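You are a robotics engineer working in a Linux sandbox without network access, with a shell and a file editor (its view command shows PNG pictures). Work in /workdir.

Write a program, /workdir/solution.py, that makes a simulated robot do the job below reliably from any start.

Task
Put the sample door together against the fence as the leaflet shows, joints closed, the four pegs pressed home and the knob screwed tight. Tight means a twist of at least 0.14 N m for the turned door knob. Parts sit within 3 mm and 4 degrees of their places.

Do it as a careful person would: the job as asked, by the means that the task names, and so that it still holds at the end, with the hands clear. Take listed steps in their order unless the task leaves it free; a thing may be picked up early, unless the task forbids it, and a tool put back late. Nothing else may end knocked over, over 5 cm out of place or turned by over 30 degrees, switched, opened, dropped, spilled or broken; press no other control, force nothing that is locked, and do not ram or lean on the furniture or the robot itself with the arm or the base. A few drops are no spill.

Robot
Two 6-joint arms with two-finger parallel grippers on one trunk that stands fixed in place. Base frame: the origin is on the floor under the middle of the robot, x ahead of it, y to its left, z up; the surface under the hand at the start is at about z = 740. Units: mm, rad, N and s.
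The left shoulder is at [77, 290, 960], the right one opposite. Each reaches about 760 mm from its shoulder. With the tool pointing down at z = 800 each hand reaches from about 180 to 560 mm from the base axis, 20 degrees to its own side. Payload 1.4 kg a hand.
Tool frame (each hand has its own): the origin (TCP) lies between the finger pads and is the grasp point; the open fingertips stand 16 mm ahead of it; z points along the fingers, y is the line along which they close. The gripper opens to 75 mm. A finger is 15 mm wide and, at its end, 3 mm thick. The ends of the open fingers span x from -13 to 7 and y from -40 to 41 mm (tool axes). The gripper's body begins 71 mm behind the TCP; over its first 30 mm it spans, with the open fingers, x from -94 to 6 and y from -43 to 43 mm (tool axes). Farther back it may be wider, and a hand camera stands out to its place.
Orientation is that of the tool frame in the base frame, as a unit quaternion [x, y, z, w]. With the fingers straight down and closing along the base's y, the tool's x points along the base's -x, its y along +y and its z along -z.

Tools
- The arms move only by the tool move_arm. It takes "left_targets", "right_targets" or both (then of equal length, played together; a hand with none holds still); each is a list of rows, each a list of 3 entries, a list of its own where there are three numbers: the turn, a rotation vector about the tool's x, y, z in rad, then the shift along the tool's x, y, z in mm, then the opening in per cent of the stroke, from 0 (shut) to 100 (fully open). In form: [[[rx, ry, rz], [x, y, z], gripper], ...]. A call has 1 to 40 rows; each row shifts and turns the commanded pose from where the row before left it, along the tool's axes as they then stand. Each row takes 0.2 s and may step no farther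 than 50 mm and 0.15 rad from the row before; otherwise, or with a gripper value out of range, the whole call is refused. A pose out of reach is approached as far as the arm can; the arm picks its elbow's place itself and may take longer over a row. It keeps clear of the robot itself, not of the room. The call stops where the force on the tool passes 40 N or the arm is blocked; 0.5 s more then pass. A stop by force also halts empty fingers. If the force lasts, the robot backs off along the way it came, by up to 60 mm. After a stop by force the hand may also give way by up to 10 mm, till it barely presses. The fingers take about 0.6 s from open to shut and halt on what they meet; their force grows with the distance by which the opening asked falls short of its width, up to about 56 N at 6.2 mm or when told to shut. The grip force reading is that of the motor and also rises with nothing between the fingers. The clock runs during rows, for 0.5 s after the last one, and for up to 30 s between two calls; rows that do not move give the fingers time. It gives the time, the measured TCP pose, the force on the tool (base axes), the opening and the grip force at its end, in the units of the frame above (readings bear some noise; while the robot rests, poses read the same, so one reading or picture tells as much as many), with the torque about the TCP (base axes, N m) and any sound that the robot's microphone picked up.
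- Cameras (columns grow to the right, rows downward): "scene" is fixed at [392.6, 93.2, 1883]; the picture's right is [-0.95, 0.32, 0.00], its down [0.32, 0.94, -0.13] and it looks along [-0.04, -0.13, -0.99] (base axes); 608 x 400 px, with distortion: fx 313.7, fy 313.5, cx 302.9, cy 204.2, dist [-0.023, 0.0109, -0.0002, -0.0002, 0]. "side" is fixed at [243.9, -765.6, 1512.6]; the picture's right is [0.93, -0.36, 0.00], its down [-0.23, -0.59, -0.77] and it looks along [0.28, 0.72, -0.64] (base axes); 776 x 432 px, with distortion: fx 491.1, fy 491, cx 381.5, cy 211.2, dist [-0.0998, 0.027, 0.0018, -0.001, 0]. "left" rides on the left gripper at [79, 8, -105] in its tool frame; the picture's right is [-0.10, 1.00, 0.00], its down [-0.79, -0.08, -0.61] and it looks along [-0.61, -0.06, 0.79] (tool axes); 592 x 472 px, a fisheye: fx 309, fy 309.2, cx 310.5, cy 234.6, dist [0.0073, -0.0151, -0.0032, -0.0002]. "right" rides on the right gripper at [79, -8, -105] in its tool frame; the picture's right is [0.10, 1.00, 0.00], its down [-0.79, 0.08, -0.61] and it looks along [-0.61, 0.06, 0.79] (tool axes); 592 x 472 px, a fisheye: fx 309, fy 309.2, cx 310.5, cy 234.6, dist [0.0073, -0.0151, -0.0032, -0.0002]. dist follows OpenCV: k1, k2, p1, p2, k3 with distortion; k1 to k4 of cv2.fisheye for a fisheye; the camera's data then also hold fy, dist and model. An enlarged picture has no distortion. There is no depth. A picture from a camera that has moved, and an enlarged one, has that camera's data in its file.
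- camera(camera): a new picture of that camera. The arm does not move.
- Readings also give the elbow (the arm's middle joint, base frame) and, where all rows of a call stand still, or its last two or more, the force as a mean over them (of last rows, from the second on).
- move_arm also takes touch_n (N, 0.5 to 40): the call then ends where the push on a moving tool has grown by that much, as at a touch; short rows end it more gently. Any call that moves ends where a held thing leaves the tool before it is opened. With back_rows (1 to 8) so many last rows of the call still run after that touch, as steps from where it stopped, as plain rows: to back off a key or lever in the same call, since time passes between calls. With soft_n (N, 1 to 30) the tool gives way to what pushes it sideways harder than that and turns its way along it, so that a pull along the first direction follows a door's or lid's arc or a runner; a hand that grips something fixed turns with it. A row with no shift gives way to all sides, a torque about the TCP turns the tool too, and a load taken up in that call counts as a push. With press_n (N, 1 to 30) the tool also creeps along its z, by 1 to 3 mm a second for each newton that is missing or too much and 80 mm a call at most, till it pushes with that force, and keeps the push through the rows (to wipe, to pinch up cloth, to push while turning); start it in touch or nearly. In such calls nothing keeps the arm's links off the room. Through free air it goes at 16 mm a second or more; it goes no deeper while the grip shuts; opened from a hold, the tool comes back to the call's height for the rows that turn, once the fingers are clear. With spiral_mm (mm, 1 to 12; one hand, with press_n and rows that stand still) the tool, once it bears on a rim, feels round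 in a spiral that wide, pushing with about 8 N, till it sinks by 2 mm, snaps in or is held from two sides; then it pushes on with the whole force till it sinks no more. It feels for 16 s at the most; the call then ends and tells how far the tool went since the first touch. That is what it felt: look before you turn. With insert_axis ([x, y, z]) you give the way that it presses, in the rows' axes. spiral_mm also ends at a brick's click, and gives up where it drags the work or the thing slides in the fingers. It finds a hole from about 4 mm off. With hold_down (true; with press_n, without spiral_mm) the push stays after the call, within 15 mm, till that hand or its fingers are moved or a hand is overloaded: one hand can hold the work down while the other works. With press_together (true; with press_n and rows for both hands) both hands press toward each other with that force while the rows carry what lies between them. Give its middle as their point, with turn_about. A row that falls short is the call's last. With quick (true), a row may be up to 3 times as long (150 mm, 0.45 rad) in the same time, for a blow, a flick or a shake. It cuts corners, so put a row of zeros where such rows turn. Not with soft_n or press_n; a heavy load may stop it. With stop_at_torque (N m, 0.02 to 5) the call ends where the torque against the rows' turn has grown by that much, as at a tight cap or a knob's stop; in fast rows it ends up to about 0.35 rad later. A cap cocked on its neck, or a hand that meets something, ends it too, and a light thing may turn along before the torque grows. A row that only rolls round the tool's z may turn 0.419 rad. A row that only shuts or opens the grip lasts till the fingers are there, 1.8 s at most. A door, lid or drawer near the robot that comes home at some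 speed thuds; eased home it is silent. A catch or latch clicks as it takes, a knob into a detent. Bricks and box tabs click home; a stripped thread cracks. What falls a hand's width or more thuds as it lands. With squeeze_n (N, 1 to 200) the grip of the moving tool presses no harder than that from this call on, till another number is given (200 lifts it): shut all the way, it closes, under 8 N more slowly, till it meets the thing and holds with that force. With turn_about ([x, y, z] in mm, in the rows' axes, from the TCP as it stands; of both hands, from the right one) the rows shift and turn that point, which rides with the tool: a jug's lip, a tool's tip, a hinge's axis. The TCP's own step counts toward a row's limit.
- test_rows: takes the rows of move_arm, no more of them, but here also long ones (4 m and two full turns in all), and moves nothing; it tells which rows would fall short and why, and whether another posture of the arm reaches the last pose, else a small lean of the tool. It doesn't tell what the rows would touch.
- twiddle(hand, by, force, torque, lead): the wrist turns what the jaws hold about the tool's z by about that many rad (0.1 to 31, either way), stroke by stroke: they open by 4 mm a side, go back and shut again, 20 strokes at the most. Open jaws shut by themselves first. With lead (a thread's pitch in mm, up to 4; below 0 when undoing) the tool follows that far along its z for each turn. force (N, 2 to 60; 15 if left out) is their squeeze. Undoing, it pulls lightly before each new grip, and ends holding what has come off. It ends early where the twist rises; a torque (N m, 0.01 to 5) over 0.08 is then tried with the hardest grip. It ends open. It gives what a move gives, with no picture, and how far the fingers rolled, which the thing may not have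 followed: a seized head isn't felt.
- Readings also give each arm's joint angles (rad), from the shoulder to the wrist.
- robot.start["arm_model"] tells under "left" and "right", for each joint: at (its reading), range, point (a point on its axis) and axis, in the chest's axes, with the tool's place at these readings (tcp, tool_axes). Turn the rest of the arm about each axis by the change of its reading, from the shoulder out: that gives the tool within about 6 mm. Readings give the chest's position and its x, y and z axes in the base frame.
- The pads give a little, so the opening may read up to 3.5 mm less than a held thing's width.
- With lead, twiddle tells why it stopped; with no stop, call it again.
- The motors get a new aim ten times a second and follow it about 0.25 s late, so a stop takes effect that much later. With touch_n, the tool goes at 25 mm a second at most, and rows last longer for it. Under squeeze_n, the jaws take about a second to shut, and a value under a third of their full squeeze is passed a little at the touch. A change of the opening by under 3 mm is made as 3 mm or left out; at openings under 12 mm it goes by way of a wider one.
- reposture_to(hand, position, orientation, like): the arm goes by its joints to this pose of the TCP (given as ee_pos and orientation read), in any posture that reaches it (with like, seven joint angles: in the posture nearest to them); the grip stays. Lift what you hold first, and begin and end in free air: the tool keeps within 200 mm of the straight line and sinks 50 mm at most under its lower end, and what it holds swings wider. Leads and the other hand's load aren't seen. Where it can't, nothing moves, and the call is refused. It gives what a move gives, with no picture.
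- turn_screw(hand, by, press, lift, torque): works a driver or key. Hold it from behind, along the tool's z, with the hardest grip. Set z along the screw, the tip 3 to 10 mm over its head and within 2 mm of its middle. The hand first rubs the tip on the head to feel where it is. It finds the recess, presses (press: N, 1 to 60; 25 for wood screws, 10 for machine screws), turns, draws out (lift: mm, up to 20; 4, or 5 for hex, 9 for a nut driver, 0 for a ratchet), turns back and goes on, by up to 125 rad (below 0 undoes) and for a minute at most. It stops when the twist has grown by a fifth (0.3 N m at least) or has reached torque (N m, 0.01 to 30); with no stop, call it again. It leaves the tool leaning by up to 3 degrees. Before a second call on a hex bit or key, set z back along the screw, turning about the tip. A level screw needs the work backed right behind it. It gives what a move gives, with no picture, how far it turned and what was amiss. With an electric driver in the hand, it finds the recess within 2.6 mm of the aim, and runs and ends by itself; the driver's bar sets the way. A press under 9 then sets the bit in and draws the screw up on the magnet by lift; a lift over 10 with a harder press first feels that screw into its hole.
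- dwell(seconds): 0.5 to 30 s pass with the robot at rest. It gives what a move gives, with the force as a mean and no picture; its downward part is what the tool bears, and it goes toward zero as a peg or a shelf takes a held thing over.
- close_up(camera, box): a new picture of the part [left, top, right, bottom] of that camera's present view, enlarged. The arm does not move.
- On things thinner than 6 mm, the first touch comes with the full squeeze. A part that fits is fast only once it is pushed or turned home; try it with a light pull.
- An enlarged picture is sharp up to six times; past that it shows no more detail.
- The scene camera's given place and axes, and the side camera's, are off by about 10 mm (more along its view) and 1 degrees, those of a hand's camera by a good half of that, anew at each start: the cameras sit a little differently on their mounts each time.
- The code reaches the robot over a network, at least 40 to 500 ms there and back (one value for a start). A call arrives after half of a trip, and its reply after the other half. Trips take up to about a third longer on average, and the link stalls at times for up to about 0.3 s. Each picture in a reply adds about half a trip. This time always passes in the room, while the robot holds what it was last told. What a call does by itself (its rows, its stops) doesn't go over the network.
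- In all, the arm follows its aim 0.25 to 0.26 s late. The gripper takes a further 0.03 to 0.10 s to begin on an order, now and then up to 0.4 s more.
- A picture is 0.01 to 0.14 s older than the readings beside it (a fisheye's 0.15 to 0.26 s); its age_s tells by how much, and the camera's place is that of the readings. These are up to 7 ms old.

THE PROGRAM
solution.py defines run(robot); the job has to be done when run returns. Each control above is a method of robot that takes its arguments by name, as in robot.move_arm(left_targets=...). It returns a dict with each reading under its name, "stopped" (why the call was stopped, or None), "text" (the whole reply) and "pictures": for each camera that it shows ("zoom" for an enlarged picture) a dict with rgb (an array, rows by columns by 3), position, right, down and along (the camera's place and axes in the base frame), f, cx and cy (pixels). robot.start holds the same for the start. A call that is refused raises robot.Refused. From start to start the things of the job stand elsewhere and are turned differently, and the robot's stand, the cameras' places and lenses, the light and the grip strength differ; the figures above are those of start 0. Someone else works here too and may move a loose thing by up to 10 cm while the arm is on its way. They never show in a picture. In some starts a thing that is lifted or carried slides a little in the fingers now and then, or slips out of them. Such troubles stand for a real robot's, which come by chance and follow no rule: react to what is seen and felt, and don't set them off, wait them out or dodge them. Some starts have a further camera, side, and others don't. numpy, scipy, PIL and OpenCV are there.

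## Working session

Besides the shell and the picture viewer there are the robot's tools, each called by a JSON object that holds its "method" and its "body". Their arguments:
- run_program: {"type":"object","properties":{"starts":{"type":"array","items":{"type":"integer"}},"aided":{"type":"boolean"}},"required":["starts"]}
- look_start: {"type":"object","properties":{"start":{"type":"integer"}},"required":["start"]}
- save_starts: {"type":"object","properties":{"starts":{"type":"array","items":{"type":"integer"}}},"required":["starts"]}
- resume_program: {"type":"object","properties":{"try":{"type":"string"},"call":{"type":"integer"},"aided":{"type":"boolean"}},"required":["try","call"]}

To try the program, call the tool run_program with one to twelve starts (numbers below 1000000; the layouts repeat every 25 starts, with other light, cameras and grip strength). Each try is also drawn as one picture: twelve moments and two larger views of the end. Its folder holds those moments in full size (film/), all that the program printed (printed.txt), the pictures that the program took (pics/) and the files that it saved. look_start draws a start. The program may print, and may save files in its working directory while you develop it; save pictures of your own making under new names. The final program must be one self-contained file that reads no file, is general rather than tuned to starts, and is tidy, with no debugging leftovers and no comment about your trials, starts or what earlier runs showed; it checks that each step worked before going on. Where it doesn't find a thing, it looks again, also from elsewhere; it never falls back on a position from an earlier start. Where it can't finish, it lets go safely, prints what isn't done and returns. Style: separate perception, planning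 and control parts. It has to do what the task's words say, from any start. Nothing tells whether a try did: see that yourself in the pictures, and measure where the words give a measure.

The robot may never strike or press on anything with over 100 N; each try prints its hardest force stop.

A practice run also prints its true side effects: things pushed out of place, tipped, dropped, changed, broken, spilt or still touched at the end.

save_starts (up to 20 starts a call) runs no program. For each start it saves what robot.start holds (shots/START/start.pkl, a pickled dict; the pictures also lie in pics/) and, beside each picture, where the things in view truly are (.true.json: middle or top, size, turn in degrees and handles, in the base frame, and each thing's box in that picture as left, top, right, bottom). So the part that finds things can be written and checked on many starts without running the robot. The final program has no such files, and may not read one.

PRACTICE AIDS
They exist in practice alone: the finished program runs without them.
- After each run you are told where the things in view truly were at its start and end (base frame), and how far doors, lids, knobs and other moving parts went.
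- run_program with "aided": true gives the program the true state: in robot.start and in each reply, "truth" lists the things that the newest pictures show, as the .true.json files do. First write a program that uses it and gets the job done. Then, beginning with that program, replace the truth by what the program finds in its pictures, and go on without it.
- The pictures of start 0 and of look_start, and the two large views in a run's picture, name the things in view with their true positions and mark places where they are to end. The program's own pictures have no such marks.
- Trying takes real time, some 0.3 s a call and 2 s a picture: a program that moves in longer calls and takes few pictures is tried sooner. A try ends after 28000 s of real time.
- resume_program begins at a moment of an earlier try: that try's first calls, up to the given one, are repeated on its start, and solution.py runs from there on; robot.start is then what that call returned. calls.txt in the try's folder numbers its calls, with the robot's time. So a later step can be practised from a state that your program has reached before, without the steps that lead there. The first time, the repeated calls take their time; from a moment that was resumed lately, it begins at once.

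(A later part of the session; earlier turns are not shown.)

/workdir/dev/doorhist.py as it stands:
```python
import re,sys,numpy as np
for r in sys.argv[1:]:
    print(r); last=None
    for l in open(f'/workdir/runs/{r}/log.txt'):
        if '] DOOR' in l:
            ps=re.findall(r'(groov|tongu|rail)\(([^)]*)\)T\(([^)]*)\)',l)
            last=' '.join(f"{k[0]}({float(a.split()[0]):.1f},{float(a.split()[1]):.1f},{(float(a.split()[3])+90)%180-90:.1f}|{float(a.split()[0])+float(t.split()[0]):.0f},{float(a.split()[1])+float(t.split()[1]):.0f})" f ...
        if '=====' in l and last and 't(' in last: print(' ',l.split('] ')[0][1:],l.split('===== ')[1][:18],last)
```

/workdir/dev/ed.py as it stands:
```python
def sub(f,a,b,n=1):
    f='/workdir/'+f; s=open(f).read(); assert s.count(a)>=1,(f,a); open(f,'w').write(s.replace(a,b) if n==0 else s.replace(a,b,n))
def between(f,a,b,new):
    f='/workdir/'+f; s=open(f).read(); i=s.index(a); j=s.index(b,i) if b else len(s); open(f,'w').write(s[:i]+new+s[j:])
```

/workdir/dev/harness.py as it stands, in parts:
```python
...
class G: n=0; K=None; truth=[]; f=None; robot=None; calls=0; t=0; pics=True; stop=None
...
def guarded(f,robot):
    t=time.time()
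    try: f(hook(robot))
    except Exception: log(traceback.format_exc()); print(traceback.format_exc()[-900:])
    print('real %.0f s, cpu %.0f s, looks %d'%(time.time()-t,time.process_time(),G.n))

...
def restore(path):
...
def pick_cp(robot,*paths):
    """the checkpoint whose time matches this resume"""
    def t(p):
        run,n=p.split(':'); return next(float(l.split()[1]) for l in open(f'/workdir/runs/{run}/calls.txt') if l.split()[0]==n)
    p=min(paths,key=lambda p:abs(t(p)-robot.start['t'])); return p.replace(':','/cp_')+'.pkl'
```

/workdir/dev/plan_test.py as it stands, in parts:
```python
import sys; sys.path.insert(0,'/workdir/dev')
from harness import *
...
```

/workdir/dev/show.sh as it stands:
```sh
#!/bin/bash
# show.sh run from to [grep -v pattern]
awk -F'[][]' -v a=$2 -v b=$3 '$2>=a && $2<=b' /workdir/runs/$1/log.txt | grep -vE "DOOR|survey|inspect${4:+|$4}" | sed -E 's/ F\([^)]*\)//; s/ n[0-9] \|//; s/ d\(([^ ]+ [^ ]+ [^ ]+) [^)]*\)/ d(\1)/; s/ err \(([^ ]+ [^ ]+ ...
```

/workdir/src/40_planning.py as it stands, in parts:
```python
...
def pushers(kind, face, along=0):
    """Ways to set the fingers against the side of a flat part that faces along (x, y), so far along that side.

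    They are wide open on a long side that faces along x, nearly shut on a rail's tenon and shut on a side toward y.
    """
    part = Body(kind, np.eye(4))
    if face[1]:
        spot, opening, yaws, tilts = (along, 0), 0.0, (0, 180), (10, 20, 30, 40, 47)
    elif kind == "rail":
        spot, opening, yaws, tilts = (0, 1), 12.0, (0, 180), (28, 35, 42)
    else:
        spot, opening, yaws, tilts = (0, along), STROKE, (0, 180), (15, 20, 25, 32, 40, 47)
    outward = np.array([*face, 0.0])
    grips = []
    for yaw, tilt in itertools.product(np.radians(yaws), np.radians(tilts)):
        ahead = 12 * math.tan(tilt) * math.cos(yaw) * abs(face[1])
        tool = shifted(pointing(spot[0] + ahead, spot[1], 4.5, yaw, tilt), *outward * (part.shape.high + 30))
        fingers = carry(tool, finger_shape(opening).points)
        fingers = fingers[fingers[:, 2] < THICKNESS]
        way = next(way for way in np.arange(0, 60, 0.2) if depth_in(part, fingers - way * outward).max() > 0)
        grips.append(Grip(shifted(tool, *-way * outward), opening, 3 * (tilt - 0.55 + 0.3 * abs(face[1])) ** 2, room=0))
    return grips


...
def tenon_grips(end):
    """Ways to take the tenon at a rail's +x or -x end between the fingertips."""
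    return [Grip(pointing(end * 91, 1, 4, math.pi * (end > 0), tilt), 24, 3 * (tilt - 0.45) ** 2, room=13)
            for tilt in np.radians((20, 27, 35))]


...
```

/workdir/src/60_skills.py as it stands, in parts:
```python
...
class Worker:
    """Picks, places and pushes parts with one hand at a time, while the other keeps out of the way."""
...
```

```bash
cd /workdir; python3 - <<'E'
import sys; sys.path.insert(0,'/workdir/dev')
from ed import *
P='src/40_planning.py'
sub(P,'12.0, (0, 180), (28, 35, 42)','12.0, (0, 180), (10, 16, 22, 28, 35, 42)')
sub(P,'(15, 20, 25, 32, 40, 47)','(0, 5, 10, 15, 20, 25, 32, 40, 47)')
sub(P,'(0, 180), (10, 20, 30, 40, 47)\n    elif','(0, 180), (0, 10, 20, 30, 40, 47)\n    elif')
sub(P,'for tilt in np.radians((20, 27, 35))]','for tilt in np.radians((10, 20, 27, 35, 42))]')
E
D=-14 python3 dev/plan_test.py 0 5 23 | cut -c1-300
cat > solution.py <<'E'
import sys; sys.path.insert(0,'/workdir/dev')
from harness import *
def go(robot):
    j=restore(pick_cp(robot,'039_start217:389','039_start210:112','039_start112:826'))
    G.stop=lambda j,st: st is None or st[0].startswith(('pressing','laying board 2'))
    j.run()
def run(robot): guarded(go,robot)
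E
```

```text
0 (460 20)  R:r10 pl10r frr20 R:r20S(-40 30 90)l10 pr10r frl20 B:l0 pl10r B:l0 pl0r0 B:l0 pl0r0 B:l0 pl0r0 sqr20l20 T:r10 pr0r0 sider0r0r10rr10rl0r0l10rl10r P:r20 P:r45 P:r11 P:r20 K:r11 sweep (220 220) 5s
5 (460 -130)  R:r10 pr10r frr20 R:r30 pl10r frr20 B:l10 pr0r0 B:l10 pr0r0 B:l10 pr0r0 B:l20 pr0r0 sqr20l20 T:r0 pr0r0 sider0r0r10rr10rl0r0l10rl10r P:r20 P:r28 P:r20 P:r28 K:r11 sweep (155 220) 1s
23 (460 70)  R:r10 pl10r frr20 R:r10S(-120 -30 90)l10 pl10r frl20 B:l0 pl5r0 B:l0 pl0r0 B:l0 pl0r0 B:l0 pr0r0 sqr20l20 T:r10 pr0r0 sidel0r0l10rr10rl0r0l10rl10r P:r28 P:r11S(-20 -150 0)l20 P:r11 P:r20S(-80 -150 0)l11 K:r11 sweep (220 220) 11s
```

{"method": "resume_program", "body": {"try": "039_start217", "call": 389, "aided": true}}

```text
start 217: the program ran to its end; ended at 755 s after 37 calls; force stops 0; side effects: none; picture: runs/040_start217/film.png
truly, at the start (base frame, mm): tongued stile middle [394.0, -375.0, 771.0], turned 90.0 degrees; tenoned rail middle [550.0, -285.0, 766.0], turned -90.0 degrees; tenoned rail middle [550.0, -360.0, 766.0], turned -90.0 degrees; tongued board middle [400.0, 225.0, 766.0], turned -90.0 degrees; tongued board middle [474.0, 225.0, 766.0], turned -90.0 degrees; tongued board middle [548.0, 225.0, 766.0], turned -90.0 degrees; tongued board middle [622.0, 225.0, 766.0], turned -90.0 degrees; walnut peg middle [515.0, -455.0, 776.0], turned 0.0 degrees; walnut peg middle [553.0, -455.0, 776.0], turned 0.0 degrees; walnut peg middle [591.0, -455.0, 776.0], turned 0.0 degrees; walnut peg middle [629.0, -455.0, 776.0], turned 0.0 degrees; turned door knob middle [475.0, -420.0, 771.0], turned 118.0 degrees; sample door kit board middle [510.0, -80.0, 755.0], turned -90.0 degrees; grooved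 stile middle [622.0, -80.0, 766.0], turned -90.0 degrees
truly, at the end (base frame, mm): tongued stile middle [443.0, -79.0, 771.0], turned 90.0 degrees; tenoned rail middle [531.0, 32.0, 766.0], turned 90.0 degrees; tenoned rail middle [531.0, -190.0, 766.0], turned -90.0 degrees; tongued board middle [588.0, -79.0, 766.0], turned -90.0 degrees; tongued board middle [552.0, -79.0, 766.0], turned -90.0 degrees; tongued board middle [516.0, -79.0, 766.0], turned -90.0 degrees; tongued board middle [480.0, -79.0, 766.0], turned -90.0 degrees; walnut peg middle [515.0, -455.0, 776.0], turned 0.0 degrees; walnut peg middle [553.0, -455.0, 776.0], turned 0.0 degrees; walnut peg middle [591.0, -455.0, 776.0], turned 0.0 degrees; walnut peg middle [629.0, -455.0, 776.0], turned 0.0 degrees; turned door knob middle [475.0, -420.0, 771.0], turned 118.0 degrees; sample door kit board middle [510.0, -80.0, 755.0], turned -90.0 degrees; grooved stile middle [623.0, -80.0, 766.0], turned -90.0 degrees; sample door leaflet middle [813.0, -107.0, 873.0], turned -86.0 degrees
Traceback (most recent call last):
  File "/workdir/dev/harness.py", line 86, in guarded
    try: f(hook(robot))
         ~^^^^^^^^^^^^^
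  File "solution.py", line 6, in go
    j.run()
    ~~~~~^^
  File "/workdir/src/70_job.py", line 205, in run
    if self.advance():
       ~~~~~~~~~~~~^^
  File "/workdir/dev/harness.py", line 80, in advance
    if G.stop and G.stop(j,st): raise KeyError('stop')
                                ^^^^^^^^^^^^^^^^^^^^^^
KeyError: 'stop'

real 77 s, cpu 7 s, looks 101
```

```bash
cd /workdir; W=190 dev/show.sh 040_start217 0 2000 | head -60
```

```text
[389] ===== pushing the tongued stile home t=0 real=0
[390] swing r (-111.3 143.7 68.3 -0.1 20) e(-3.3 3.2 -3.4)
[391] look #92 r (-107.9 139.8 71.2 -0.4 20.3) sh 0.78/1571 d(0 -0.6 -0.4) tongued (-109.3 5.3 0 -0.3 0) 0.95/297 T(-0.2 -0.3 -0.5 0 0)
[393] line (-109.6 145.5 21.8 -0.3 20) e(1 1 -0.2)
[394] look #93 r (-109.9 144.2 21.8 -0.8 20.3) sh 0.79/790 d(0.7 -0.3 -0.2) tongued (-109.2 5.1 0 -0.3 0) 0.95/240 T(-0.3 -0.1 -0.5 0 0)
[395] line (-110.5 138.1 21.8 -0.3 20) e(2.4 -1.8 1.4)
[396] line (-109.3 136.8 22.5 -0.3 20) e(1.9 -1.4 1.5) f(-0 -0 -0)
[397] line (-109 136.3 22.9 -0.3 20) e(1.7 -1 1.4) f(-0 -0 -0)
[398] line (-108.9 136.2 23 -0.3 20) e(0.9 -0.2 -0.6) f(-0 -0 -0)
[399] look #94 r (-110.5 136.9 22.5 -0.1 19.8) sh 0.78/783 d(-0.7 0.4 -1) tongued (-109 2.6 0 -0.5 0) 0.92/242 T(-0.5 -0.5 -0.5 -1 0)
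[400] line (-110.5 135.4 22.5 -0.1 19.8) e(0.1 -0.9 0.3)
[401] line (-110.4 135.4 22.7 -0.1 19.8) e(0.5 -0.7 0.4) f(-0 -0 -0)
[402] line (-110.2 135.4 22.8 -0.1 19.8) e(-0.3 -1.4 -2.5) f(-0 -0 -0)
[403] line (-110.5 135.4 21.4 -0.1 19.8) e(1.1 0.1 -0.1) f(-0 -0 -0)
[404] look #95 r (-110 135.4 23.1 -0.1 19.9) sh 0.79/782 d(1.6 0.1 1.6) tongued (-109.2 1.3 0 -0.6 0) 0.93/242 T(-0.3 -0.3 -0.5 -1 0)
[405] line (-110 141.4 27.1 -0.1 19.9) e(-4.5 1.5 -1.5)
[406] line (-105.5 140 68.3 -0.6 20.3) e(0.1 0.7 1.4)
[407] look #96 r (-106.1 139.3 65.9 -0.7 20.3) sh 0.82/1484 d(-0.6 0 -0.9) tongued (-109 1.5 0 -0.6 0) 0.97/288 T(-0.5 -0.4 -0.5 -1 0)
[408] swing r (-148.3 1.9 68.2 -0.6 25) e(1.7 -1.7 0.1)
[409] look #97 r (-150.8 2.9 67.6 -0.4 24.8) sh 0.80/2043 d(-0.7 -0.6 -0.6) tongued (-109.8 1.1 0 -0.5 0) 0.95/384 T(0.3 0 -0.5 -1 0)
[411] line (-149.2 1.4 21.8 -0.5 25) e(-0.7 -1.3 -1.4)
[412] settle 1x left (0.2 1 -0.8 0.1 -0.2 -0.1)
[413] line (-138.1 0.2 21.8 -0.2 25) e(0.6 -1.3 -2.4)
[414] line (-134.9 -0.6 20.6 0 25) e(0.1 -2.4 -3.3) f(0 0 0)
[415] look #98 r (-135.2 2.9 23.4 0.3 25.2) sh 0.77/854 d(-0.3 1.2 -0.5) tongued (-100.1 1.7 0 0.3 0) 0.94/330 T(1.6 0.3 -0.5 0 0)
[416] line (-128.9 0.7 21.7 0.1 25) e(0.4 -1.5 -2.6)
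[417] line (-127.4 -0.1 20.4 0 25) e(0.1 -2.4 -2.5) f(0 0 0)
[418] look #99 r (-127.7 2 22.7 0.3 25.1) sh 0.76/812 d(-0.3 -0.3 -0.2) tongued (-92.7 1.9 0 0.1 0) 0.91/329 T(1.2 -0.9 -0.5 0 0)
[419] line (-123.9 0.9 21.7 0 25) e(0.3 -1 -1.7)
[420] look #100 r (-124.1 2.1 23.2 0.1 25.1) sh 0.77/837 d(0 0.3 -0.2) tongued (-88.9 1.7 0 0 0) 0.92/331 T(0.4 -0.7 -0.5 0 0)
[421] line (-106.1 1 21.7 0 25) e(2.7 -1.1 -1.4)
[422] line (-103.4 0.5 21.1 0 25) e(2.3 -2.4 -3) f(0 0 0)
[423] line (-102.4 -0.5 19.9 0 25) e(1.1 -1.9 -4.6) f(8 0 0)
[424] line (-109.5 1.5 28.5 0.1 25.1) e(-0.2 3.3 -0.4)
[425] line (-109.3 -1.8 68.3 -0.2 25) e(-0.2 0.2 -1.1)
[426] look #101 r (-108.2 -2.1 69.9 -0.3 25.3) sh 0.80/1494 d(0.9 0 0.5) tongued (-69.5 1.3 0 0 0) 0.90/371 T(0 -0.3 -0.5 0 0)
[426] ===== pressing peg 1 home t=755 real=77
[426] Traceback (most recent call last):
```

```bash
cd /workdir
cat > dev/sol_full.py <<'E'
import sys; sys.path.insert(0,'/workdir/dev')
from harness import *
def go(robot):
    G.stop=lambda j,st: G.calls>1350
    Job(robot).run()
def run(robot): guarded(go, robot)
E
cp dev/sol_full.py solution.py
```

```text
(no output)
```

{"method": "run_program", "body": {"starts": [210,221,224,207,220,301,305,312,315,319,323,308], "aided": true}}

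```text
start 210: the program ran to its end; ended at 1503 s after 848 calls; force stops 0; side effects: none; picture: runs/041_start210/film.png
truly, at the start (base frame, mm): tongued stile middle [389.0, -381.0, 771.0], turned 88.0 degrees; tenoned rail middle [550.0, -235.0, 766.0], turned -90.0 degrees; tenoned rail middle [550.0, -310.0, 766.0], turned -90.0 degrees; tongued board middle [400.0, 275.0, 766.0], turned -90.0 degrees; tongued board middle [474.0, 275.0, 766.0], turned -90.0 degrees; tongued board middle [548.0, 275.0, 766.0], turned -90.0 degrees; tongued board middle [622.0, 275.0, 766.0], turned -90.0 degrees; walnut peg middle [515.0, -405.0, 776.0], turned 0.0 degrees; walnut peg middle [553.0, -405.0, 776.0], turned 0.0 degrees; walnut peg middle [591.0, -405.0, 776.0], turned 0.0 degrees; walnut peg middle [629.0, -405.0, 776.0], turned 0.0 degrees; turned door knob middle [468.0, -443.0, 771.0], turned -87.0 degrees; sample door kit board middle [510.0, -30.0, 755.0], turned -90.0 degrees; grooved stile middle [622.0, -30.0, 766.0], turned -90.0 degrees
truly, at the end (base frame, mm): tongued stile middle [443.0, -32.0, 771.0], turned 90.0 degrees; tenoned rail middle [531.0, 80.0, 766.0], turned 90.0 degrees; tenoned rail middle [531.0, -142.0, 766.0], turned -90.0 degrees; tongued board middle [588.0, -31.0, 766.0], turned -90.0 degrees; tongued board middle [552.0, -31.0, 766.0], turned -90.0 degrees; tongued board middle [516.0, -31.0, 766.0], turned -90.0 degrees; tongued board middle [480.0, -32.0, 766.0], turned -90.0 degrees; walnut peg middle [617.0, -141.0, 777.0], turned 30.0 degrees; walnut peg middle [617.0, 79.0, 777.0], turned 48.0 degrees; walnut peg middle [446.0, -142.0, 777.0], turned 34.0 degrees; walnut peg middle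 [446.0, 78.0, 777.0], turned 58.0 degrees; turned door knob middle [440.0, -32.0, 789.0], turned 79.0 degrees
While laying the tongued stile: the right arm stopped short: stopped in row 5 (right hand): the held thing left the tool; the commanded pose is now the measured one.
While laying the tongued stile: the right hand is held back by [-1.  1. -7.] mm.
The door is finished.
real 2412 s, cpu 136 s, looks 185

start 221: the program ran to its end; ended at 1461 s after 802 calls; force stops 0; side effects: none; picture: runs/041_start221/film.png
truly, at the start (base frame, mm): tongued stile middle [394.0, -375.0, 771.0], turned 90.0 degrees; tenoned rail middle [550.0, -285.0, 766.0], turned -90.0 degrees; tenoned rail middle [550.0, -360.0, 766.0], turned -90.0 degrees; tongued board middle [400.0, 225.0, 766.0], turned -90.0 degrees; tongued board middle [474.0, 225.0, 766.0], turned -90.0 degrees; tongued board middle [548.0, 225.0, 766.0], turned -90.0 degrees; tongued board middle [622.0, 225.0, 766.0], turned -90.0 degrees; walnut peg middle [515.0, -455.0, 776.0], turned 0.0 degrees; walnut peg middle [553.0, -455.0, 776.0], turned 0.0 degrees; walnut peg middle [591.0, -455.0, 776.0], turned 0.0 degrees; walnut peg middle [629.0, -455.0, 776.0], turned 0.0 degrees; turned door knob middle [460.0, -455.0, 771.0], turned 0.0 degrees
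truly, at the end (base frame, mm): tongued stile middle [442.0, -83.0, 771.0], turned 90.0 degrees; tenoned rail middle [530.0, 30.0, 766.0], turned 91.0 degrees; tenoned rail middle [531.0, -192.0, 766.0], turned -89.0 degrees; tongued board middle [588.0, -80.0, 766.0], turned -90.0 degrees; tongued board middle [552.0, -81.0, 766.0], turned -90.0 degrees; tongued board middle [516.0, -81.0, 766.0], turned -90.0 degrees; tongued board middle [480.0, -82.0, 766.0], turned -90.0 degrees; walnut peg middle [617.0, -190.0, 777.0], turned 29.0 degrees; walnut peg middle [616.0, 30.0, 777.0], turned 48.0 degrees; walnut peg middle [446.0, -193.0, 777.0], turned 31.0 degrees; walnut peg middle [445.0, 27.0, 777.0], turned 55.0 degrees; turned door knob middle [439.0, -83.0, 789.0], turned 161.0 degrees
While pressing peg 2 home: the peg hasn't snapped in.
The door is finished.
real 2199 s, cpu 132 s, looks 182

start 224: the program ran to its end; ended at 1315 s after 742 calls; force stops 0; side effects: none; picture: runs/041_start224/film.png
truly, at the start (base frame, mm): tongued stile middle [394.0, -375.0, 771.0], turned 90.0 degrees; tenoned rail middle [550.0, -285.0, 766.0], turned -90.0 degrees; tenoned rail middle [550.0, -360.0, 766.0], turned -90.0 degrees; tongued board middle [377.0, 305.0, 766.0], turned 89.0 degrees; tongued board middle [444.0, 258.0, 766.0], turned -92.0 degrees; tongued board middle [548.0, 225.0, 766.0], turned -90.0 degrees; tongued board middle [622.0, 225.0, 766.0], turned -90.0 degrees; walnut peg middle [515.0, -455.0, 776.0], turned 0.0 degrees; walnut peg middle [553.0, -455.0, 776.0], turned 0.0 degrees; walnut peg middle [591.0, -455.0, 776.0], turned 0.0 degrees; walnut peg middle [629.0, -455.0, 776.0], turned 0.0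 degrees; turned door knob middle [453.0, -475.0, 771.0], turned 15.0 degrees; sample door kit board middle [510.0, -80.0, 755.0], turned -90.0 degrees; grooved stile middle [622.0, -80.0, 766.0], turned -90.0 degrees
truly, at the end (base frame, mm): tongued stile middle [442.0, -80.0, 771.0], turned 90.0 degrees; tenoned rail middle [530.0, 31.0, 766.0], turned 91.0 degrees; tenoned rail middle [531.0, -191.0, 766.0], turned -90.0 degrees; tongued board middle [588.0, -79.0, 766.0], turned -90.0 degrees; tongued board middle [552.0, -80.0, 766.0], turned -90.0 degrees; tongued board middle [516.0, -80.0, 766.0], turned -90.0 degrees; tongued board middle [480.0, -81.0, 766.0], turned -90.0 degrees; walnut peg middle [617.0, -189.0, 777.0], turned 30.0 degrees; walnut peg middle [616.0, 31.0, 777.0], turned 49.0 degrees; walnut peg middle [446.0, -190.0, 777.0], turned 33.0 degrees; walnut peg middle [445.0, 30.0, 777.0], turned 57.0 degrees; turned door knob middle [439.0, -80.0, 789.0], turned -178.0 degrees
The door is finished.
real 2101 s, cpu 117 s, looks 164

start 207: the program ran to its end; ended at 419 s after 223 calls; force stops 0; side effects: none; picture: runs/041_start207/film.png
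truly, at the start (base frame, mm): tongued stile middle [394.0, -375.0, 771.0], turned 90.0 degrees; tenoned rail middle [550.0, -285.0, 766.0], turned -90.0 degrees; tenoned rail middle [550.0, -360.0, 766.0], turned -90.0 degrees; tongued board middle [370.0, 223.0, 766.0], turned -107.0 degrees; tongued board middle [474.0, 225.0, 766.0], turned -90.0 degrees; tongued board middle [548.0, 225.0, 766.0], turned -90.0 degrees; tongued board middle [622.0, 225.0, 766.0], turned -90.0 degrees; walnut peg middle [515.0, -455.0, 776.0], turned 0.0 degrees; walnut peg middle [553.0, -455.0, 776.0], turned 0.0 degrees; walnut peg middle [591.0, -455.0, 776.0], turned 0.0 degrees; walnut peg middle [629.0, -455.0, 776.0], turned 0.0 degrees; turned door knob middle [493.0, -492.0, 771.0], turned 75.0 degrees; sample door kit board middle [510.0, -80.0, 755.0], turned -90.0 degrees; grooved stile middle [622.0, -80.0, 766.0], turned -90.0 degrees
truly, at the end (base frame, mm): tongued stile middle [394.0, -375.0, 771.0], turned 90.0 degrees; tenoned rail middle [550.0, -285.0, 766.0], turned -90.0 degrees; tenoned rail middle [504.0, -198.0, 766.0], turned -90.0 degrees; tongued board middle [370.0, 223.0, 766.0], turned -107.0 degrees; tongued board middle [474.0, 225.0, 766.0], turned -90.0 degrees; tongued board middle [548.0, 225.0, 766.0], turned -90.0 degrees; tongued board middle [622.0, 225.0, 766.0], turned -90.0 degrees; walnut peg middle [515.0, -455.0, 776.0], turned 0.0 degrees; walnut peg middle [553.0, -455.0, 776.0], turned 0.0 degrees; walnut peg middle [591.0, -455.0, 776.0], turned 0.0 degrees; walnut peg middle [629.0, -455.0, 776.0], turned 0.0 degrees; turned door knob middle [493.0, -492.0, 771.0], turned 75.0 degrees
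Not done: pushing the right rail home and the steps after it.
real 688 s, cpu 47 s, looks 48

start 220: the program ran to its end; ended at 1684 s after 816 calls; force stops 0; side effects: none; picture: runs/041_start220/film.png
truly, at the start (base frame, mm): tongued stile middle [344.0, -325.0, 771.0], turned 90.0 degrees; tenoned rail middle [500.0, -235.0, 766.0], turned -90.0 degrees; tenoned rail middle [500.0, -310.0, 766.0], turned -90.0 degrees; tongued board middle [350.0, 275.0, 766.0], turned -90.0 degrees; tongued board middle [424.0, 275.0, 766.0], turned -90.0 degrees; tongued board middle [498.0, 275.0, 766.0], turned -90.0 degrees; tongued board middle [572.0, 275.0, 766.0], turned -90.0 degrees; walnut peg middle [465.0, -405.0, 776.0], turned 0.0 degrees; walnut peg middle [503.0, -405.0, 776.0], turned 0.0 degrees; walnut peg middle [541.0, -405.0, 776.0], turned 0.0 degrees; walnut peg middle [579.0, -405.0, 776.0], turned 0.0 degrees; turned door knob middle [414.0, -421.0, 771.0], turned 41.0 degrees; sample door kit board middle [460.0, -30.0, 755.0], turned -90.0 degrees; grooved stile middle [572.0, -30.0, 766.0], turned -90.0 degrees
truly, at the end (base frame, mm): tongued stile middle [392.0, -32.0, 771.0], turned 90.0 degrees; tenoned rail middle [481.0, 80.0, 766.0], turned 90.0 degrees; tenoned rail middle [481.0, -142.0, 766.0], turned -90.0 degrees; tongued board middle [538.0, -30.0, 766.0], turned -90.0 degrees; tongued board middle [502.0, -30.0, 766.0], turned -90.0 degrees; tongued board middle [466.0, -30.0, 766.0], turned -90.0 degrees; tongued board middle [430.0, -31.0, 766.0], turned -90.0 degrees; walnut peg middle [567.0, -140.0, 777.0], turned 32.0 degrees; walnut peg middle [567.0, 80.0, 777.0], turned 52.0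 degrees; walnut peg middle [396.0, -142.0, 777.0], turned 40.0 degrees; walnut peg middle [395.0, 78.0, 777.0], turned 61.0 degrees; turned door knob middle [390.0, -32.0, 789.0], turned -146.0 degrees
truly, parts that move: brown carton left wall turns from 90 (shut) to 0 (open) degrees: 2 at the start, 2 to 2 on the way, 2 at the end
The door is finished.
real 2678 s, cpu 122 s, looks 184

start 301: the program ran to its end; ended at 1579 s after 812 calls; force stops 0; side effects: none; picture: runs/041_start301/film.png
truly, at the start (base frame, mm): tongued stile middle [344.0, -275.0, 771.0], turned 90.0 degrees; tenoned rail middle [500.0, -185.0, 766.0], turned -90.0 degrees; tenoned rail middle [500.0, -260.0, 766.0], turned -90.0 degrees; tongued board middle [288.0, 405.0, 755.0], turned 83.0 degrees; tongued board middle [424.0, 325.0, 766.0], turned -90.0 degrees; tongued board middle [498.0, 325.0, 766.0], turned -90.0 degrees; tongued board middle [572.0, 325.0, 766.0], turned -90.0 degrees; walnut peg middle [465.0, -355.0, 776.0], turned 0.0 degrees; walnut peg middle [503.0, -355.0, 776.0], turned 0.0 degrees; walnut peg middle [541.0, -355.0, 776.0], turned 0.0 degrees; walnut peg middle [579.0, -355.0, 776.0], turned 0.0 degrees; turned door knob middle [447.0, -310.0, 771.0], turned 170.0 degrees; sample door kit board middle [460.0, 20.0, 755.0], turned -90.0 degrees; grooved stile middle [572.0, 20.0, 766.0], turned -90.0 degrees
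truly, at the end (base frame, mm): tongued stile middle [393.0, 20.0, 771.0], turned 90.0 degrees; tenoned rail middle [481.0, 131.0, 766.0], turned 90.0 degrees; tenoned rail middle [481.0, -92.0, 766.0], turned -90.0 degrees; tongued board middle [466.0, 20.0, 766.0], turned 90.0 degrees; tongued board middle [538.0, 19.0, 766.0], turned -90.0 degrees; tongued board middle [502.0, 19.0, 766.0], turned -90.0 degrees; tongued board middle [430.0, 20.0, 766.0], turned -90.0 degrees; walnut peg middle [567.0, -91.0, 777.0], turned 35.0 degrees; walnut peg middle [567.0, 129.0, 777.0], turned 124.0 degrees; walnut peg middle [396.0, -90.0, 777.0], turned 42.0 degrees; walnut peg middle [396.0, 130.0, 777.0], turned 63.0 degrees; turned door knob middle [390.0, 20.0, 789.0], turned -33.0 degrees
While laying board 3: the fingers missed the board.
While laying board 3: the fingers missed the board.
While laying board 3: the board isn't where it was.
The door is finished.
real 2557 s, cpu 177 s, looks 181

start 305: the program ran to its end; ended at 1646 s after 801 calls; force stops 0; side effects: none; picture: runs/041_start305/film.png
truly, at the start (base frame, mm): tongued stile middle [344.0, -425.0, 771.0], turned 90.0 degrees; tenoned rail middle [500.0, -335.0, 766.0], turned -90.0 degrees; tenoned rail middle [604.0, -425.0, 766.0], turned 106.0 degrees; tongued board middle [314.0, 223.0, 766.0], turned -75.0 degrees; tongued board middle [424.0, 175.0, 766.0], turned -90.0 degrees; tongued board middle [490.0, 156.0, 766.0], turned -93.0 degrees; tongued board middle [572.0, 175.0, 766.0], turned -90.0 degrees; walnut peg middle [465.0, -505.0, 776.0], turned 0.0 degrees; walnut peg middle [503.0, -505.0, 776.0], turned 0.0 degrees; walnut peg middle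 [541.0, -505.0, 776.0], turned 0.0 degrees; walnut peg middle [579.0, -505.0, 776.0], turned 0.0 degrees; turned door knob middle [429.0, -444.0, 771.0], turned -123.0 degrees; sample door kit board middle [460.0, -130.0, 755.0], turned -90.0 degrees; grooved stile middle [572.0, -130.0, 766.0], turned -90.0 degrees
truly, at the end (base frame, mm): tongued stile middle [393.0, -131.0, 771.0], turned 90.0 degrees; tenoned rail middle [481.0, -242.0, 766.0], turned -90.0 degrees; tenoned rail middle [481.0, -20.0, 766.0], turned 90.0 degrees; tongued board middle [538.0, -130.0, 766.0], turned -90.0 degrees; tongued board middle [502.0, -130.0, 766.0], turned -90.0 degrees; tongued board middle [466.0, -131.0, 766.0], turned -90.0 degrees; tongued board middle [430.0, -131.0, 766.0], turned -90.0 degrees; walnut peg middle [396.0, -21.0, 777.0], turned 55.0 degrees; walnut peg middle [567.0, -241.0, 777.0], turned 25.0 degrees; walnut peg middle [567.0, -21.0, 777.0], turned 49.0 degrees; walnut peg middle [396.0, -241.0, 777.0], turned 30.0 degrees; turned door knob middle [390.0, -131.0, 789.0], turned 39.0 degrees
While pressing peg 1 home: the right arm stopped short: stopped in row 5 (right hand): the held thing left the tool; the commanded pose is now the measured one.
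The door is finished.
real 2583 s, cpu 145 s, looks 165

start 312: the program ran to its end; ended at 1860 s after 1050 calls; force stops 0; side effects: none; picture: runs/041_start312/film.png
truly, at the start (base frame, mm): tongued stile middle [348.0, -283.0, 767.0], turned -79.0 degrees; tenoned rail middle [550.0, -135.0, 766.0], turned -90.0 degrees; tenoned rail middle [550.0, -210.0, 766.0], turned -90.0 degrees; tongued board middle [400.0, 375.0, 766.0], turned -90.0 degrees; tongued board middle [453.0, 413.0, 766.0], turned -90.0 degrees; tongued board middle [548.0, 375.0, 766.0], turned -90.0 degrees; tongued board middle [622.0, 375.0, 766.0], turned -90.0 degrees; walnut peg middle [515.0, -305.0, 776.0], turned 0.0 degrees; walnut peg middle [553.0, -305.0, 776.0], turned 0.0 degrees; walnut peg middle [591.0, -305.0, 776.0], turned 0.0 degrees; walnut peg middle [629.0, -305.0, 776.0], turned 0.0 degrees; turned door knob middle [483.0, -267.0, 771.0], turned -60.0 degrees; sample door kit board middle [510.0, 70.0, 755.0], turned -90.0 degrees; grooved stile middle [622.0, 70.0, 766.0], turned -90.0 degrees
truly, at the end (base frame, mm): tongued stile middle [443.0, 69.0, 771.0], turned 90.0 degrees; tenoned rail middle [531.0, 181.0, 766.0], turned 90.0 degrees; tenoned rail middle [531.0, -41.0, 766.0], turned -90.0 degrees; tongued board middle [588.0, 70.0, 766.0], turned -90.0 degrees; tongued board middle [552.0, 70.0, 766.0], turned -90.0 degrees; tongued board middle [516.0, 70.0, 766.0], turned -90.0 degrees; tongued board middle [480.0, 70.0, 766.0], turned -90.0 degrees; walnut peg middle [617.0, 179.0, 777.0], turned 60.0 degrees; walnut peg middle [446.0, -41.0, 777.0], turned 45.0 degrees; walnut peg middle [446.0, 179.0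, 777.0], turned 116.0 degrees; turned door knob middle [440.0, 69.0, 789.0], turned 118.0 degrees
While laying board 3: the left arm stopped short: stopped in row 10 (left hand): the held thing left the tool; the commanded pose is now the measured one.
Not done: pushing the tongued stile home and the steps after it.
real 2815 s, cpu 181 s, looks 217

start 315: the program ran to its end; ended at 479 s after 281 calls; force stops 0; side effects: none; picture: runs/041_start315/film.png
truly, at the start (base frame, mm): tongued stile middle [394.0, -275.0, 771.0], turned 90.0 degrees; tenoned rail middle [550.0, -185.0, 766.0], turned -90.0 degrees; tenoned rail middle [550.0, -260.0, 766.0], turned -90.0 degrees; tongued board middle [333.0, 236.0, 749.0], turned -91.0 degrees; tongued board middle [474.0, 325.0, 766.0], turned -90.0 degrees; tongued board middle [548.0, 325.0, 766.0], turned -90.0 degrees; tongued board middle [622.0, 325.0, 766.0], turned -90.0 degrees; walnut peg middle [515.0, -355.0, 776.0], turned 0.0 degrees; walnut peg middle [553.0, -355.0, 776.0], turned 0.0 degrees; walnut peg middle [591.0, -355.0, 776.0], turned 0.0 degrees; walnut peg middle [629.0, -355.0, 776.0], turned 0.0 degrees; turned door knob middle [460.0, -364.0, 771.0], turned -177.0 degrees; sample door kit board middle [510.0, 20.0, 755.0], turned -90.0 degrees; grooved stile middle [622.0, 20.0, 766.0], turned -90.0 degrees
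truly, at the end (base frame, mm): tongued stile middle [394.0, -275.0, 771.0], turned 90.0 degrees; tenoned rail middle [550.0, -185.0, 766.0], turned -90.0 degrees; tenoned rail middle [510.0, -81.0, 766.0], turned -90.0 degrees; tongued board middle [387.0, 332.0, 766.0], turned 90.0 degrees; tongued board middle [474.0, 325.0, 766.0], turned -90.0 degrees; tongued board middle [548.0, 325.0, 766.0], turned -90.0 degrees; tongued board middle [622.0, 325.0, 766.0], turned -90.0 degrees; walnut peg middle [515.0, -355.0, 776.0], turned 0.0 degrees; walnut peg middle [553.0, -355.0, 776.0], turned 0.0 degrees; walnut peg middle [591.0, -355.0, 776.0], turned 0.0 degrees; walnut peg middle [629.0, -355.0, 776.0], turned 0.0 degrees; turned door knob middle [460.0, -364.0, 771.0], turned -177.0 degrees
Not done: pushing the right rail home and the steps after it.
real 751 s, cpu 62 s, looks 58

start 319: the program ran to its end; ended at 1133 s after 599 calls; force stops 0; side effects: none; picture: runs/041_start319/film.png
truly, at the start (base frame, mm): tongued stile middle [366.0, -415.0, 771.0], turned 78.0 degrees; tenoned rail middle [550.0, -235.0, 766.0], turned -90.0 degrees; tenoned rail middle [548.0, -338.0, 766.0], turned 88.0 degrees; tongued board middle [400.0, 275.0, 766.0], turned -90.0 degrees; tongued board middle [474.0, 275.0, 766.0], turned -90.0 degrees; tongued board middle [548.0, 275.0, 766.0], turned -90.0 degrees; tongued board middle [622.0, 275.0, 766.0], turned -90.0 degrees; walnut peg middle [515.0, -405.0, 776.0], turned 0.0 degrees; walnut peg middle [553.0, -405.0, 776.0], turned 0.0 degrees; walnut peg middle [591.0, -405.0, 776.0], turned 0.0 degrees; walnut peg middle [629.0, -405.0, 776.0], turned 0.0 degrees; turned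 door knob middle [460.0, -405.0, 771.0], turned 0.0 degrees; sample door kit board middle [510.0, -30.0, 755.0], turned -90.0 degrees; grooved stile middle [622.0, -30.0, 766.0], turned -90.0 degrees
truly, at the end (base frame, mm): tongued stile middle [404.0, -28.0, 771.0], turned 91.0 degrees; tenoned rail middle [531.0, 81.0, 766.0], turned 90.0 degrees; tenoned rail middle [531.0, -141.0, 766.0], turned -90.0 degrees; tongued board middle [588.0, -29.0, 766.0], turned -90.0 degrees; tongued board middle [552.0, -30.0, 766.0], turned -90.0 degrees; tongued board middle [516.0, -30.0, 766.0], turned -90.0 degrees; tongued board middle [480.0, -29.0, 766.0], turned -90.0 degrees; walnut peg middle [515.0, -405.0, 776.0], turned 0.0 degrees; walnut peg middle [553.0, -405.0, 776.0], turned 0.0 degrees; walnut peg middle [591.0, -405.0, 776.0], turned 0.0 degrees; walnut peg middle [629.0, -405.0, 776.0], turned 0.0 degrees; turned door knob middle [460.0, -405.0, 771.0], turned 0.0 degrees
While laying board 1: the left arm stopped short: stopped in row 5 (left hand): the held thing left the tool; the commanded pose is now the measured one.
Not done: pushing the tongued stile home and the steps after it.
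real 1615 s, cpu 140 s, looks 150

start 323: the program ran to its end; ended at 1453 s after 846 calls; force stops 0; side effects: none; picture: runs/041_start323/film.png
truly, at the start (base frame, mm): tongued stile middle [344.0, -225.0, 771.0], turned 90.0 degrees; tenoned rail middle [500.0, -135.0, 766.0], turned -90.0 degrees; tenoned rail middle [566.0, -228.0, 766.0], turned -95.0 degrees; tongued board middle [316.0, 431.0, 766.0], turned -127.0 degrees; tongued board middle [424.0, 375.0, 766.0], turned -90.0 degrees; tongued board middle [498.0, 375.0, 766.0], turned -90.0 degrees; tongued board middle [559.0, 332.0, 766.0], turned -88.0 degrees; walnut peg middle [465.0, -305.0, 776.0], turned 0.0 degrees; walnut peg middle [503.0, -305.0, 776.0], turned 0.0 degrees; walnut peg middle [541.0, -305.0, 776.0], turned 0.0 degrees; walnut peg middle [579.0, -305.0, 776.0], turned 0.0 degrees; turned door knob middle [426.0, -340.0, 771.0], turned -166.0 degrees; sample door kit board middle [460.0, 70.0, 755.0], turned -90.0 degrees; grooved stile middle [572.0, 70.0, 766.0], turned -90.0 degrees
truly, at the end (base frame, mm): tongued stile middle [392.0, 70.0, 771.0], turned 90.0 degrees; tenoned rail middle [481.0, -41.0, 766.0], turned -90.0 degrees; tenoned rail middle [481.0, 181.0, 766.0], turned 90.0 degrees; tongued board middle [538.0, 69.0, 766.0], turned -90.0 degrees; tongued board middle [502.0, 69.0, 766.0], turned -90.0 degrees; tongued board middle [466.0, 70.0, 766.0], turned -90.0 degrees; tongued board middle [430.0, 70.0, 766.0], turned -90.0 degrees; walnut peg middle [567.0, -41.0, 777.0], turned 28.0 degrees; walnut peg middle [567.0, 179.0, 777.0], turned 66.0 degrees; walnut peg middle [396.0, -40.0, 777.0], turned 40.0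 degrees; walnut peg middle [396.0, 180.0, 777.0], turned 127.0 degrees; turned door knob middle [390.0, 70.0, 789.0], turned 2.0 degrees
The door is finished.
real 2386 s, cpu 130 s, looks 182

start 308: the program ran to its end; ended at 1558 s after 878 calls; force stops 0; side effects: none; picture: runs/041_start308/film.png
truly, at the start (base frame, mm): tongued stile middle [394.0, -375.0, 771.0], turned 90.0 degrees; tenoned rail middle [550.0, -285.0, 766.0], turned -90.0 degrees; tenoned rail middle [550.0, -360.0, 766.0], turned -90.0 degrees; tongued board middle [352.0, -65.0, 763.0], turned -73.0 degrees; tongued board middle [474.0, 225.0, 766.0], turned -90.0 degrees; tongued board middle [548.0, 225.0, 766.0], turned -90.0 degrees; tongued board middle [622.0, 225.0, 766.0], turned -90.0 degrees; walnut peg middle [515.0, -455.0, 776.0], turned 0.0 degrees; walnut peg middle [553.0, -455.0, 776.0], turned 0.0 degrees; walnut peg middle [591.0, -455.0, 776.0], turned 0.0 degrees; walnut peg middle [629.0, -455.0, 776.0], turned 0.0 degrees; turned door knob middle [472.0, -463.0, 771.0], turned 116.0 degrees; sample door kit board middle [510.0, -80.0, 755.0], turned -90.0 degrees; grooved stile middle [622.0, -80.0, 766.0], turned -90.0 degrees
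truly, at the end (base frame, mm): tongued stile middle [443.0, -81.0, 771.0], turned 90.0 degrees; tenoned rail middle [531.0, 31.0, 766.0], turned 90.0 degrees; tenoned rail middle [531.0, -191.0, 766.0], turned -90.0 degrees; tongued board middle [588.0, -80.0, 766.0], turned -90.0 degrees; tongued board middle [552.0, -80.0, 766.0], turned -90.0 degrees; tongued board middle [516.0, -80.0, 766.0], turned -90.0 degrees; tongued board middle [480.0, -80.0, 766.0], turned -90.0 degrees; walnut peg middle [617.0, -190.0, 777.0], turned 28.0 degrees; walnut peg middle [617.0, 30.0, 777.0], turned 51.0 degrees; walnut peg middle [446.0, -191.0, 777.0], turned 30.0 degrees; walnut peg middle [446.0, 29.0, 777.0], turned 53.0 degrees; turned door knob middle [440.0, -81.0, 789.0], turned -83.0 degrees
While laying the right rail: the rail is stuck.
While pressing peg 2 home: the peg hasn't snapped in.
The door is finished.
real 2370 s, cpu 150 s, looks 197
```

```bash
cd /workdir; W=185 dev/show.sh 041_start207 27 100 "swing" | head -64
```

```text
[27] look #8 r (-13.2 -118.7 25.5 0.1 20) sh 0.76/1131 d(0.6 -0.1 0.4) rail (-11.6 -118.7 4.4 0 0.2) 0.86/190 T(0.5 -0.4 -0.4 0 0)
[30] settle 3x left (-0.3 -0.2 0.2 0.1 0.3 0)
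[31] look #9 r (-11.4 -118.4 23.7 0 20.4) sh 0.77/1114 d(-0.2 -0.1 -0.1) rail (-9.6 -118.4 2.5 0 0.3) 0.86/190 T(0.7 -0.6 -0.5 0 0)
[32] dip 3.1 -> (-10.6 -118.6 0.5 0 0.2)
[34] line (-12.2 -118.8 68.3 0.1 20.1) e(-1.5 -0.2 -0.3)
[35] look #10 r (-10.8 -118.5 68.1 0 20.6) sh 0.80/1663 d(0 0.1 -0.4) rail (-10.4 -118.7 0 -0.1 0) 0.86/199 T(0.4 -0.3 0 0 0)
[35] ===== pushing the right rail home t=79 real=193
[37] look #11 r (-128.4 -120.2 69.7 -0.2 28.3) sh 0.70/2896 d(-1 -0.1 0.3) rail (-10.8 -118.8 0 0 0) 0.88/237 T(0.8 -0.2 0 0 0)
[39] line (-128.5 -117.8 21.7 0 28) e(0.4 1.2 0.1)
[40] settle 1x left (0.1 1.1 -0.3 -0.2 0.1 0.4)
[41] line (-110.5 -118.8 21.7 0 28) e(10.6 -1.2 1)
[42] line (-103.6 -119.4 22.3 0 28) e(16.5 -1.5 1.3) f(1 0 0)
[43] line (-103 -119.9 22.9 0 28) e(16.9 -1.8 1.6) f(2 0 0)
[44] line (-102.8 -120.3 23.3 0 28) e(16.3 -1.7 1.8) f(4 0 0)
[45] line (-102 -120.4 23.6 0 28) e(16.6 -1.9 1.8) f(5 0 0)
[46] line (-124.5 -118.5 25.8 0.6 24.6) e(2.6 1.8 0)
[47] line (-127.2 -120.3 68.3 0.3 24.5) e(-0.2 0.4 -0.6)
[48] look #12 r (-126.8 -120.4 68.9 0.3 24.6) sh 0.70/3048 d(0.2 0.3 0.1) rail (-6.6 -119 0 0 0) 0.76/143 T(0.6 0 0 0 0)
[48] ===== pushing the right rail home t=103 real=229
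[51] line (47.9 -119.3 21.3 0 20) e(-0.7 -0.4 -1)
[52] look #13 r (48.2 -118.9 21.8 0 20) sh 0.75/1085 d(-0.4 0 -0.5) n1
[55] line (48.4 -119 68.3 -0.1 20) e(-0.8 -0.5 -1.2)
[56] look #14 r (49.1 -119 68.5 0 19.8) sh 0.81/1372 d(-0.1 -0.5 -1) rail (-5.7 -119 0 -0.2 0) 0.97/120 T(-0.3 0 0 0 0)
[58] look #15 r (-123.5 -117.8 68.3 -0.3 27.7) sh 0.72/2868 d(-0.4 0.4 -0.1) rail (-6.6 -119 0 -0.1 0) 0.84/237 T(0.6 0 0 0 0)
[60] line (-124.3 -117.8 21.7 -0.1 28) e(-0.9 -0.6 -1.5)
[61] settle 1x left (0 -0.2 -0.1 -0.1 0 -0.3)
[62] line (-106.3 -117.4 21.7 0 28) e(14.6 -0.6 0.8)
[63] line (-103.6 -117.7 22.2 0 28) e(16.2 -0.4 1.2) f(1 0 0)
[64] line (-102.5 -117.7 22.7 0 28) e(16.6 -0.3 1.4) f(3 0 0)
[65] line (-101.9 -117.6 23.1 0 28) e(17 -0.1 1.7) f(4 0 0)
[66] line (-101.7 -117.5 23.4 0 28) e(16.8 -0.1 1.9) f(5 0 0)
[67] line (-101.2 -117.4 23.7 0 28) e(16.8 0.2 1.9) f(7 0 0)
[68] line (-124 -117.6 25.8 0.5 25) e(1.5 1.8 0.8)
[69] line (-125.5 -119.3 68.3 0.5 24.8) e(-0.5 -0.5 1.2)
[70] look #16 r (-125.4 -118.7 66.9 0.6 25) sh 0.70/3027 d(-0.4 0.2 -0.2) rail (-6.7 -119.4 0 0.3 0) 0.70/148 T(0.7 -0.6 0 0 0)
[70] ===== pushing the right rail home t=146 real=288
[73] line (47.8 -119.8 21.3 0 20) e(-0.8 -0.8 -0.5)
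[74] look #17 r (48.3 -119 21.5 0 20.4) sh 0.74/1079 d(-0.2 0 -0.2) n1
[75] settle 1x left (-1.1 -0.1 -1 0.4 0.5 -0.8)
[78] line (49 -119.6 68.3 0.9 20.5) e(0.8 0 0.2)
[79] look #18 r (48.2 -120 67.6 0.8 20.2) sh 0.82/1350 d(0 -0.5 -0.5) rail (-5.9 -119.8 0 0 0) 0.99/121 T(-0.1 -0.2 0 0 0)
[81] look #19 r (-123.6 -118.5 67.4 0.1 27.8) sh 0.70/2891 d(-0.3 0.4 -0.2) rail (-6.6 -119.9 0 0.1 0) 0.86/237 T(0.6 -0.1 0 0 0)
[83] line (-124.3 -119 21.7 0.1 28) e(0.1 0.8 -0.6)
[84] line (-106.4 -119.1 21.7 0 28) e(14.5 -0.2 0.7)
[85] line (-103.6 -118.9 22.2 0 28) e(16.6 0 1.3) f(1 0 0)
[86] line (-103 -118.8 22.8 0 28) e(16.6 0.3 1.5) f(3 0 0)
[87] line (-102.4 -118.6 23.2 0 28) e(16.8 0.7 1.7) f(4 0 0)
[88] line (-102.1 -118.3 23.5 0 28) e(16.7 0.9 1.6) f(6 0 0)
[89] line (-101.6 -118 23.6 0 28) e(16.7 1.1 1.5) f(7 0 0)
[90] line (-101.1 -117.8 23.6 0 28) e(16.7 1.3 1.6) f(8 0 0)
[91] line (-100.6 -117.5 23.6 0 28) e(16.6 1.9 1.6) f(10 0 0)
[92] line (-123.2 -119.4 26.1 0.6 25) e(3.1 2 -0.1)
[93] line (-126.3 -121.3 68.3 0.6 24.6) e(0.5 0 -1)
[94] look #20 r (-126.9 -121.3 69.3 0.6 24.8) sh 0.70/3047 d(-0.1 0.1 0) rail (-6.7 -120.3 0 0.5 0) 0.78/144 T(0.7 -0.7 0 0 0)
[94] ===== pushing the right rail home t=193 real=356
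[94] fetch rail right grip (-1.5 0 19.9 0 10) open 54 final True
[96] look #21 r (-9 -115.9 68.3 0.9 10.2) sh 0.77/1751 d(0.1 0.5 -0.4) rail (-7.1 -120.5 0 0.4 0) 0.77/191 T(1.1 -0.5 0 0 0)
[98] line (-8.7 -120.5 41.9 0.4 10) e(-0.1 -2 -0.1)
[99] look #22 r (-8.5 -118.7 42 0.9 10.1) sh 0.78/1408 d(0.1 -0.2 -0.1) rail (-7.1 -120.5 0 0.4 0) 0.77/232 T(1.1 -0.5 0 0 0)
[100] line (-8.7 -120.5 19.9 0.4 10) e(-1.2 -0.8 -0.8)
```

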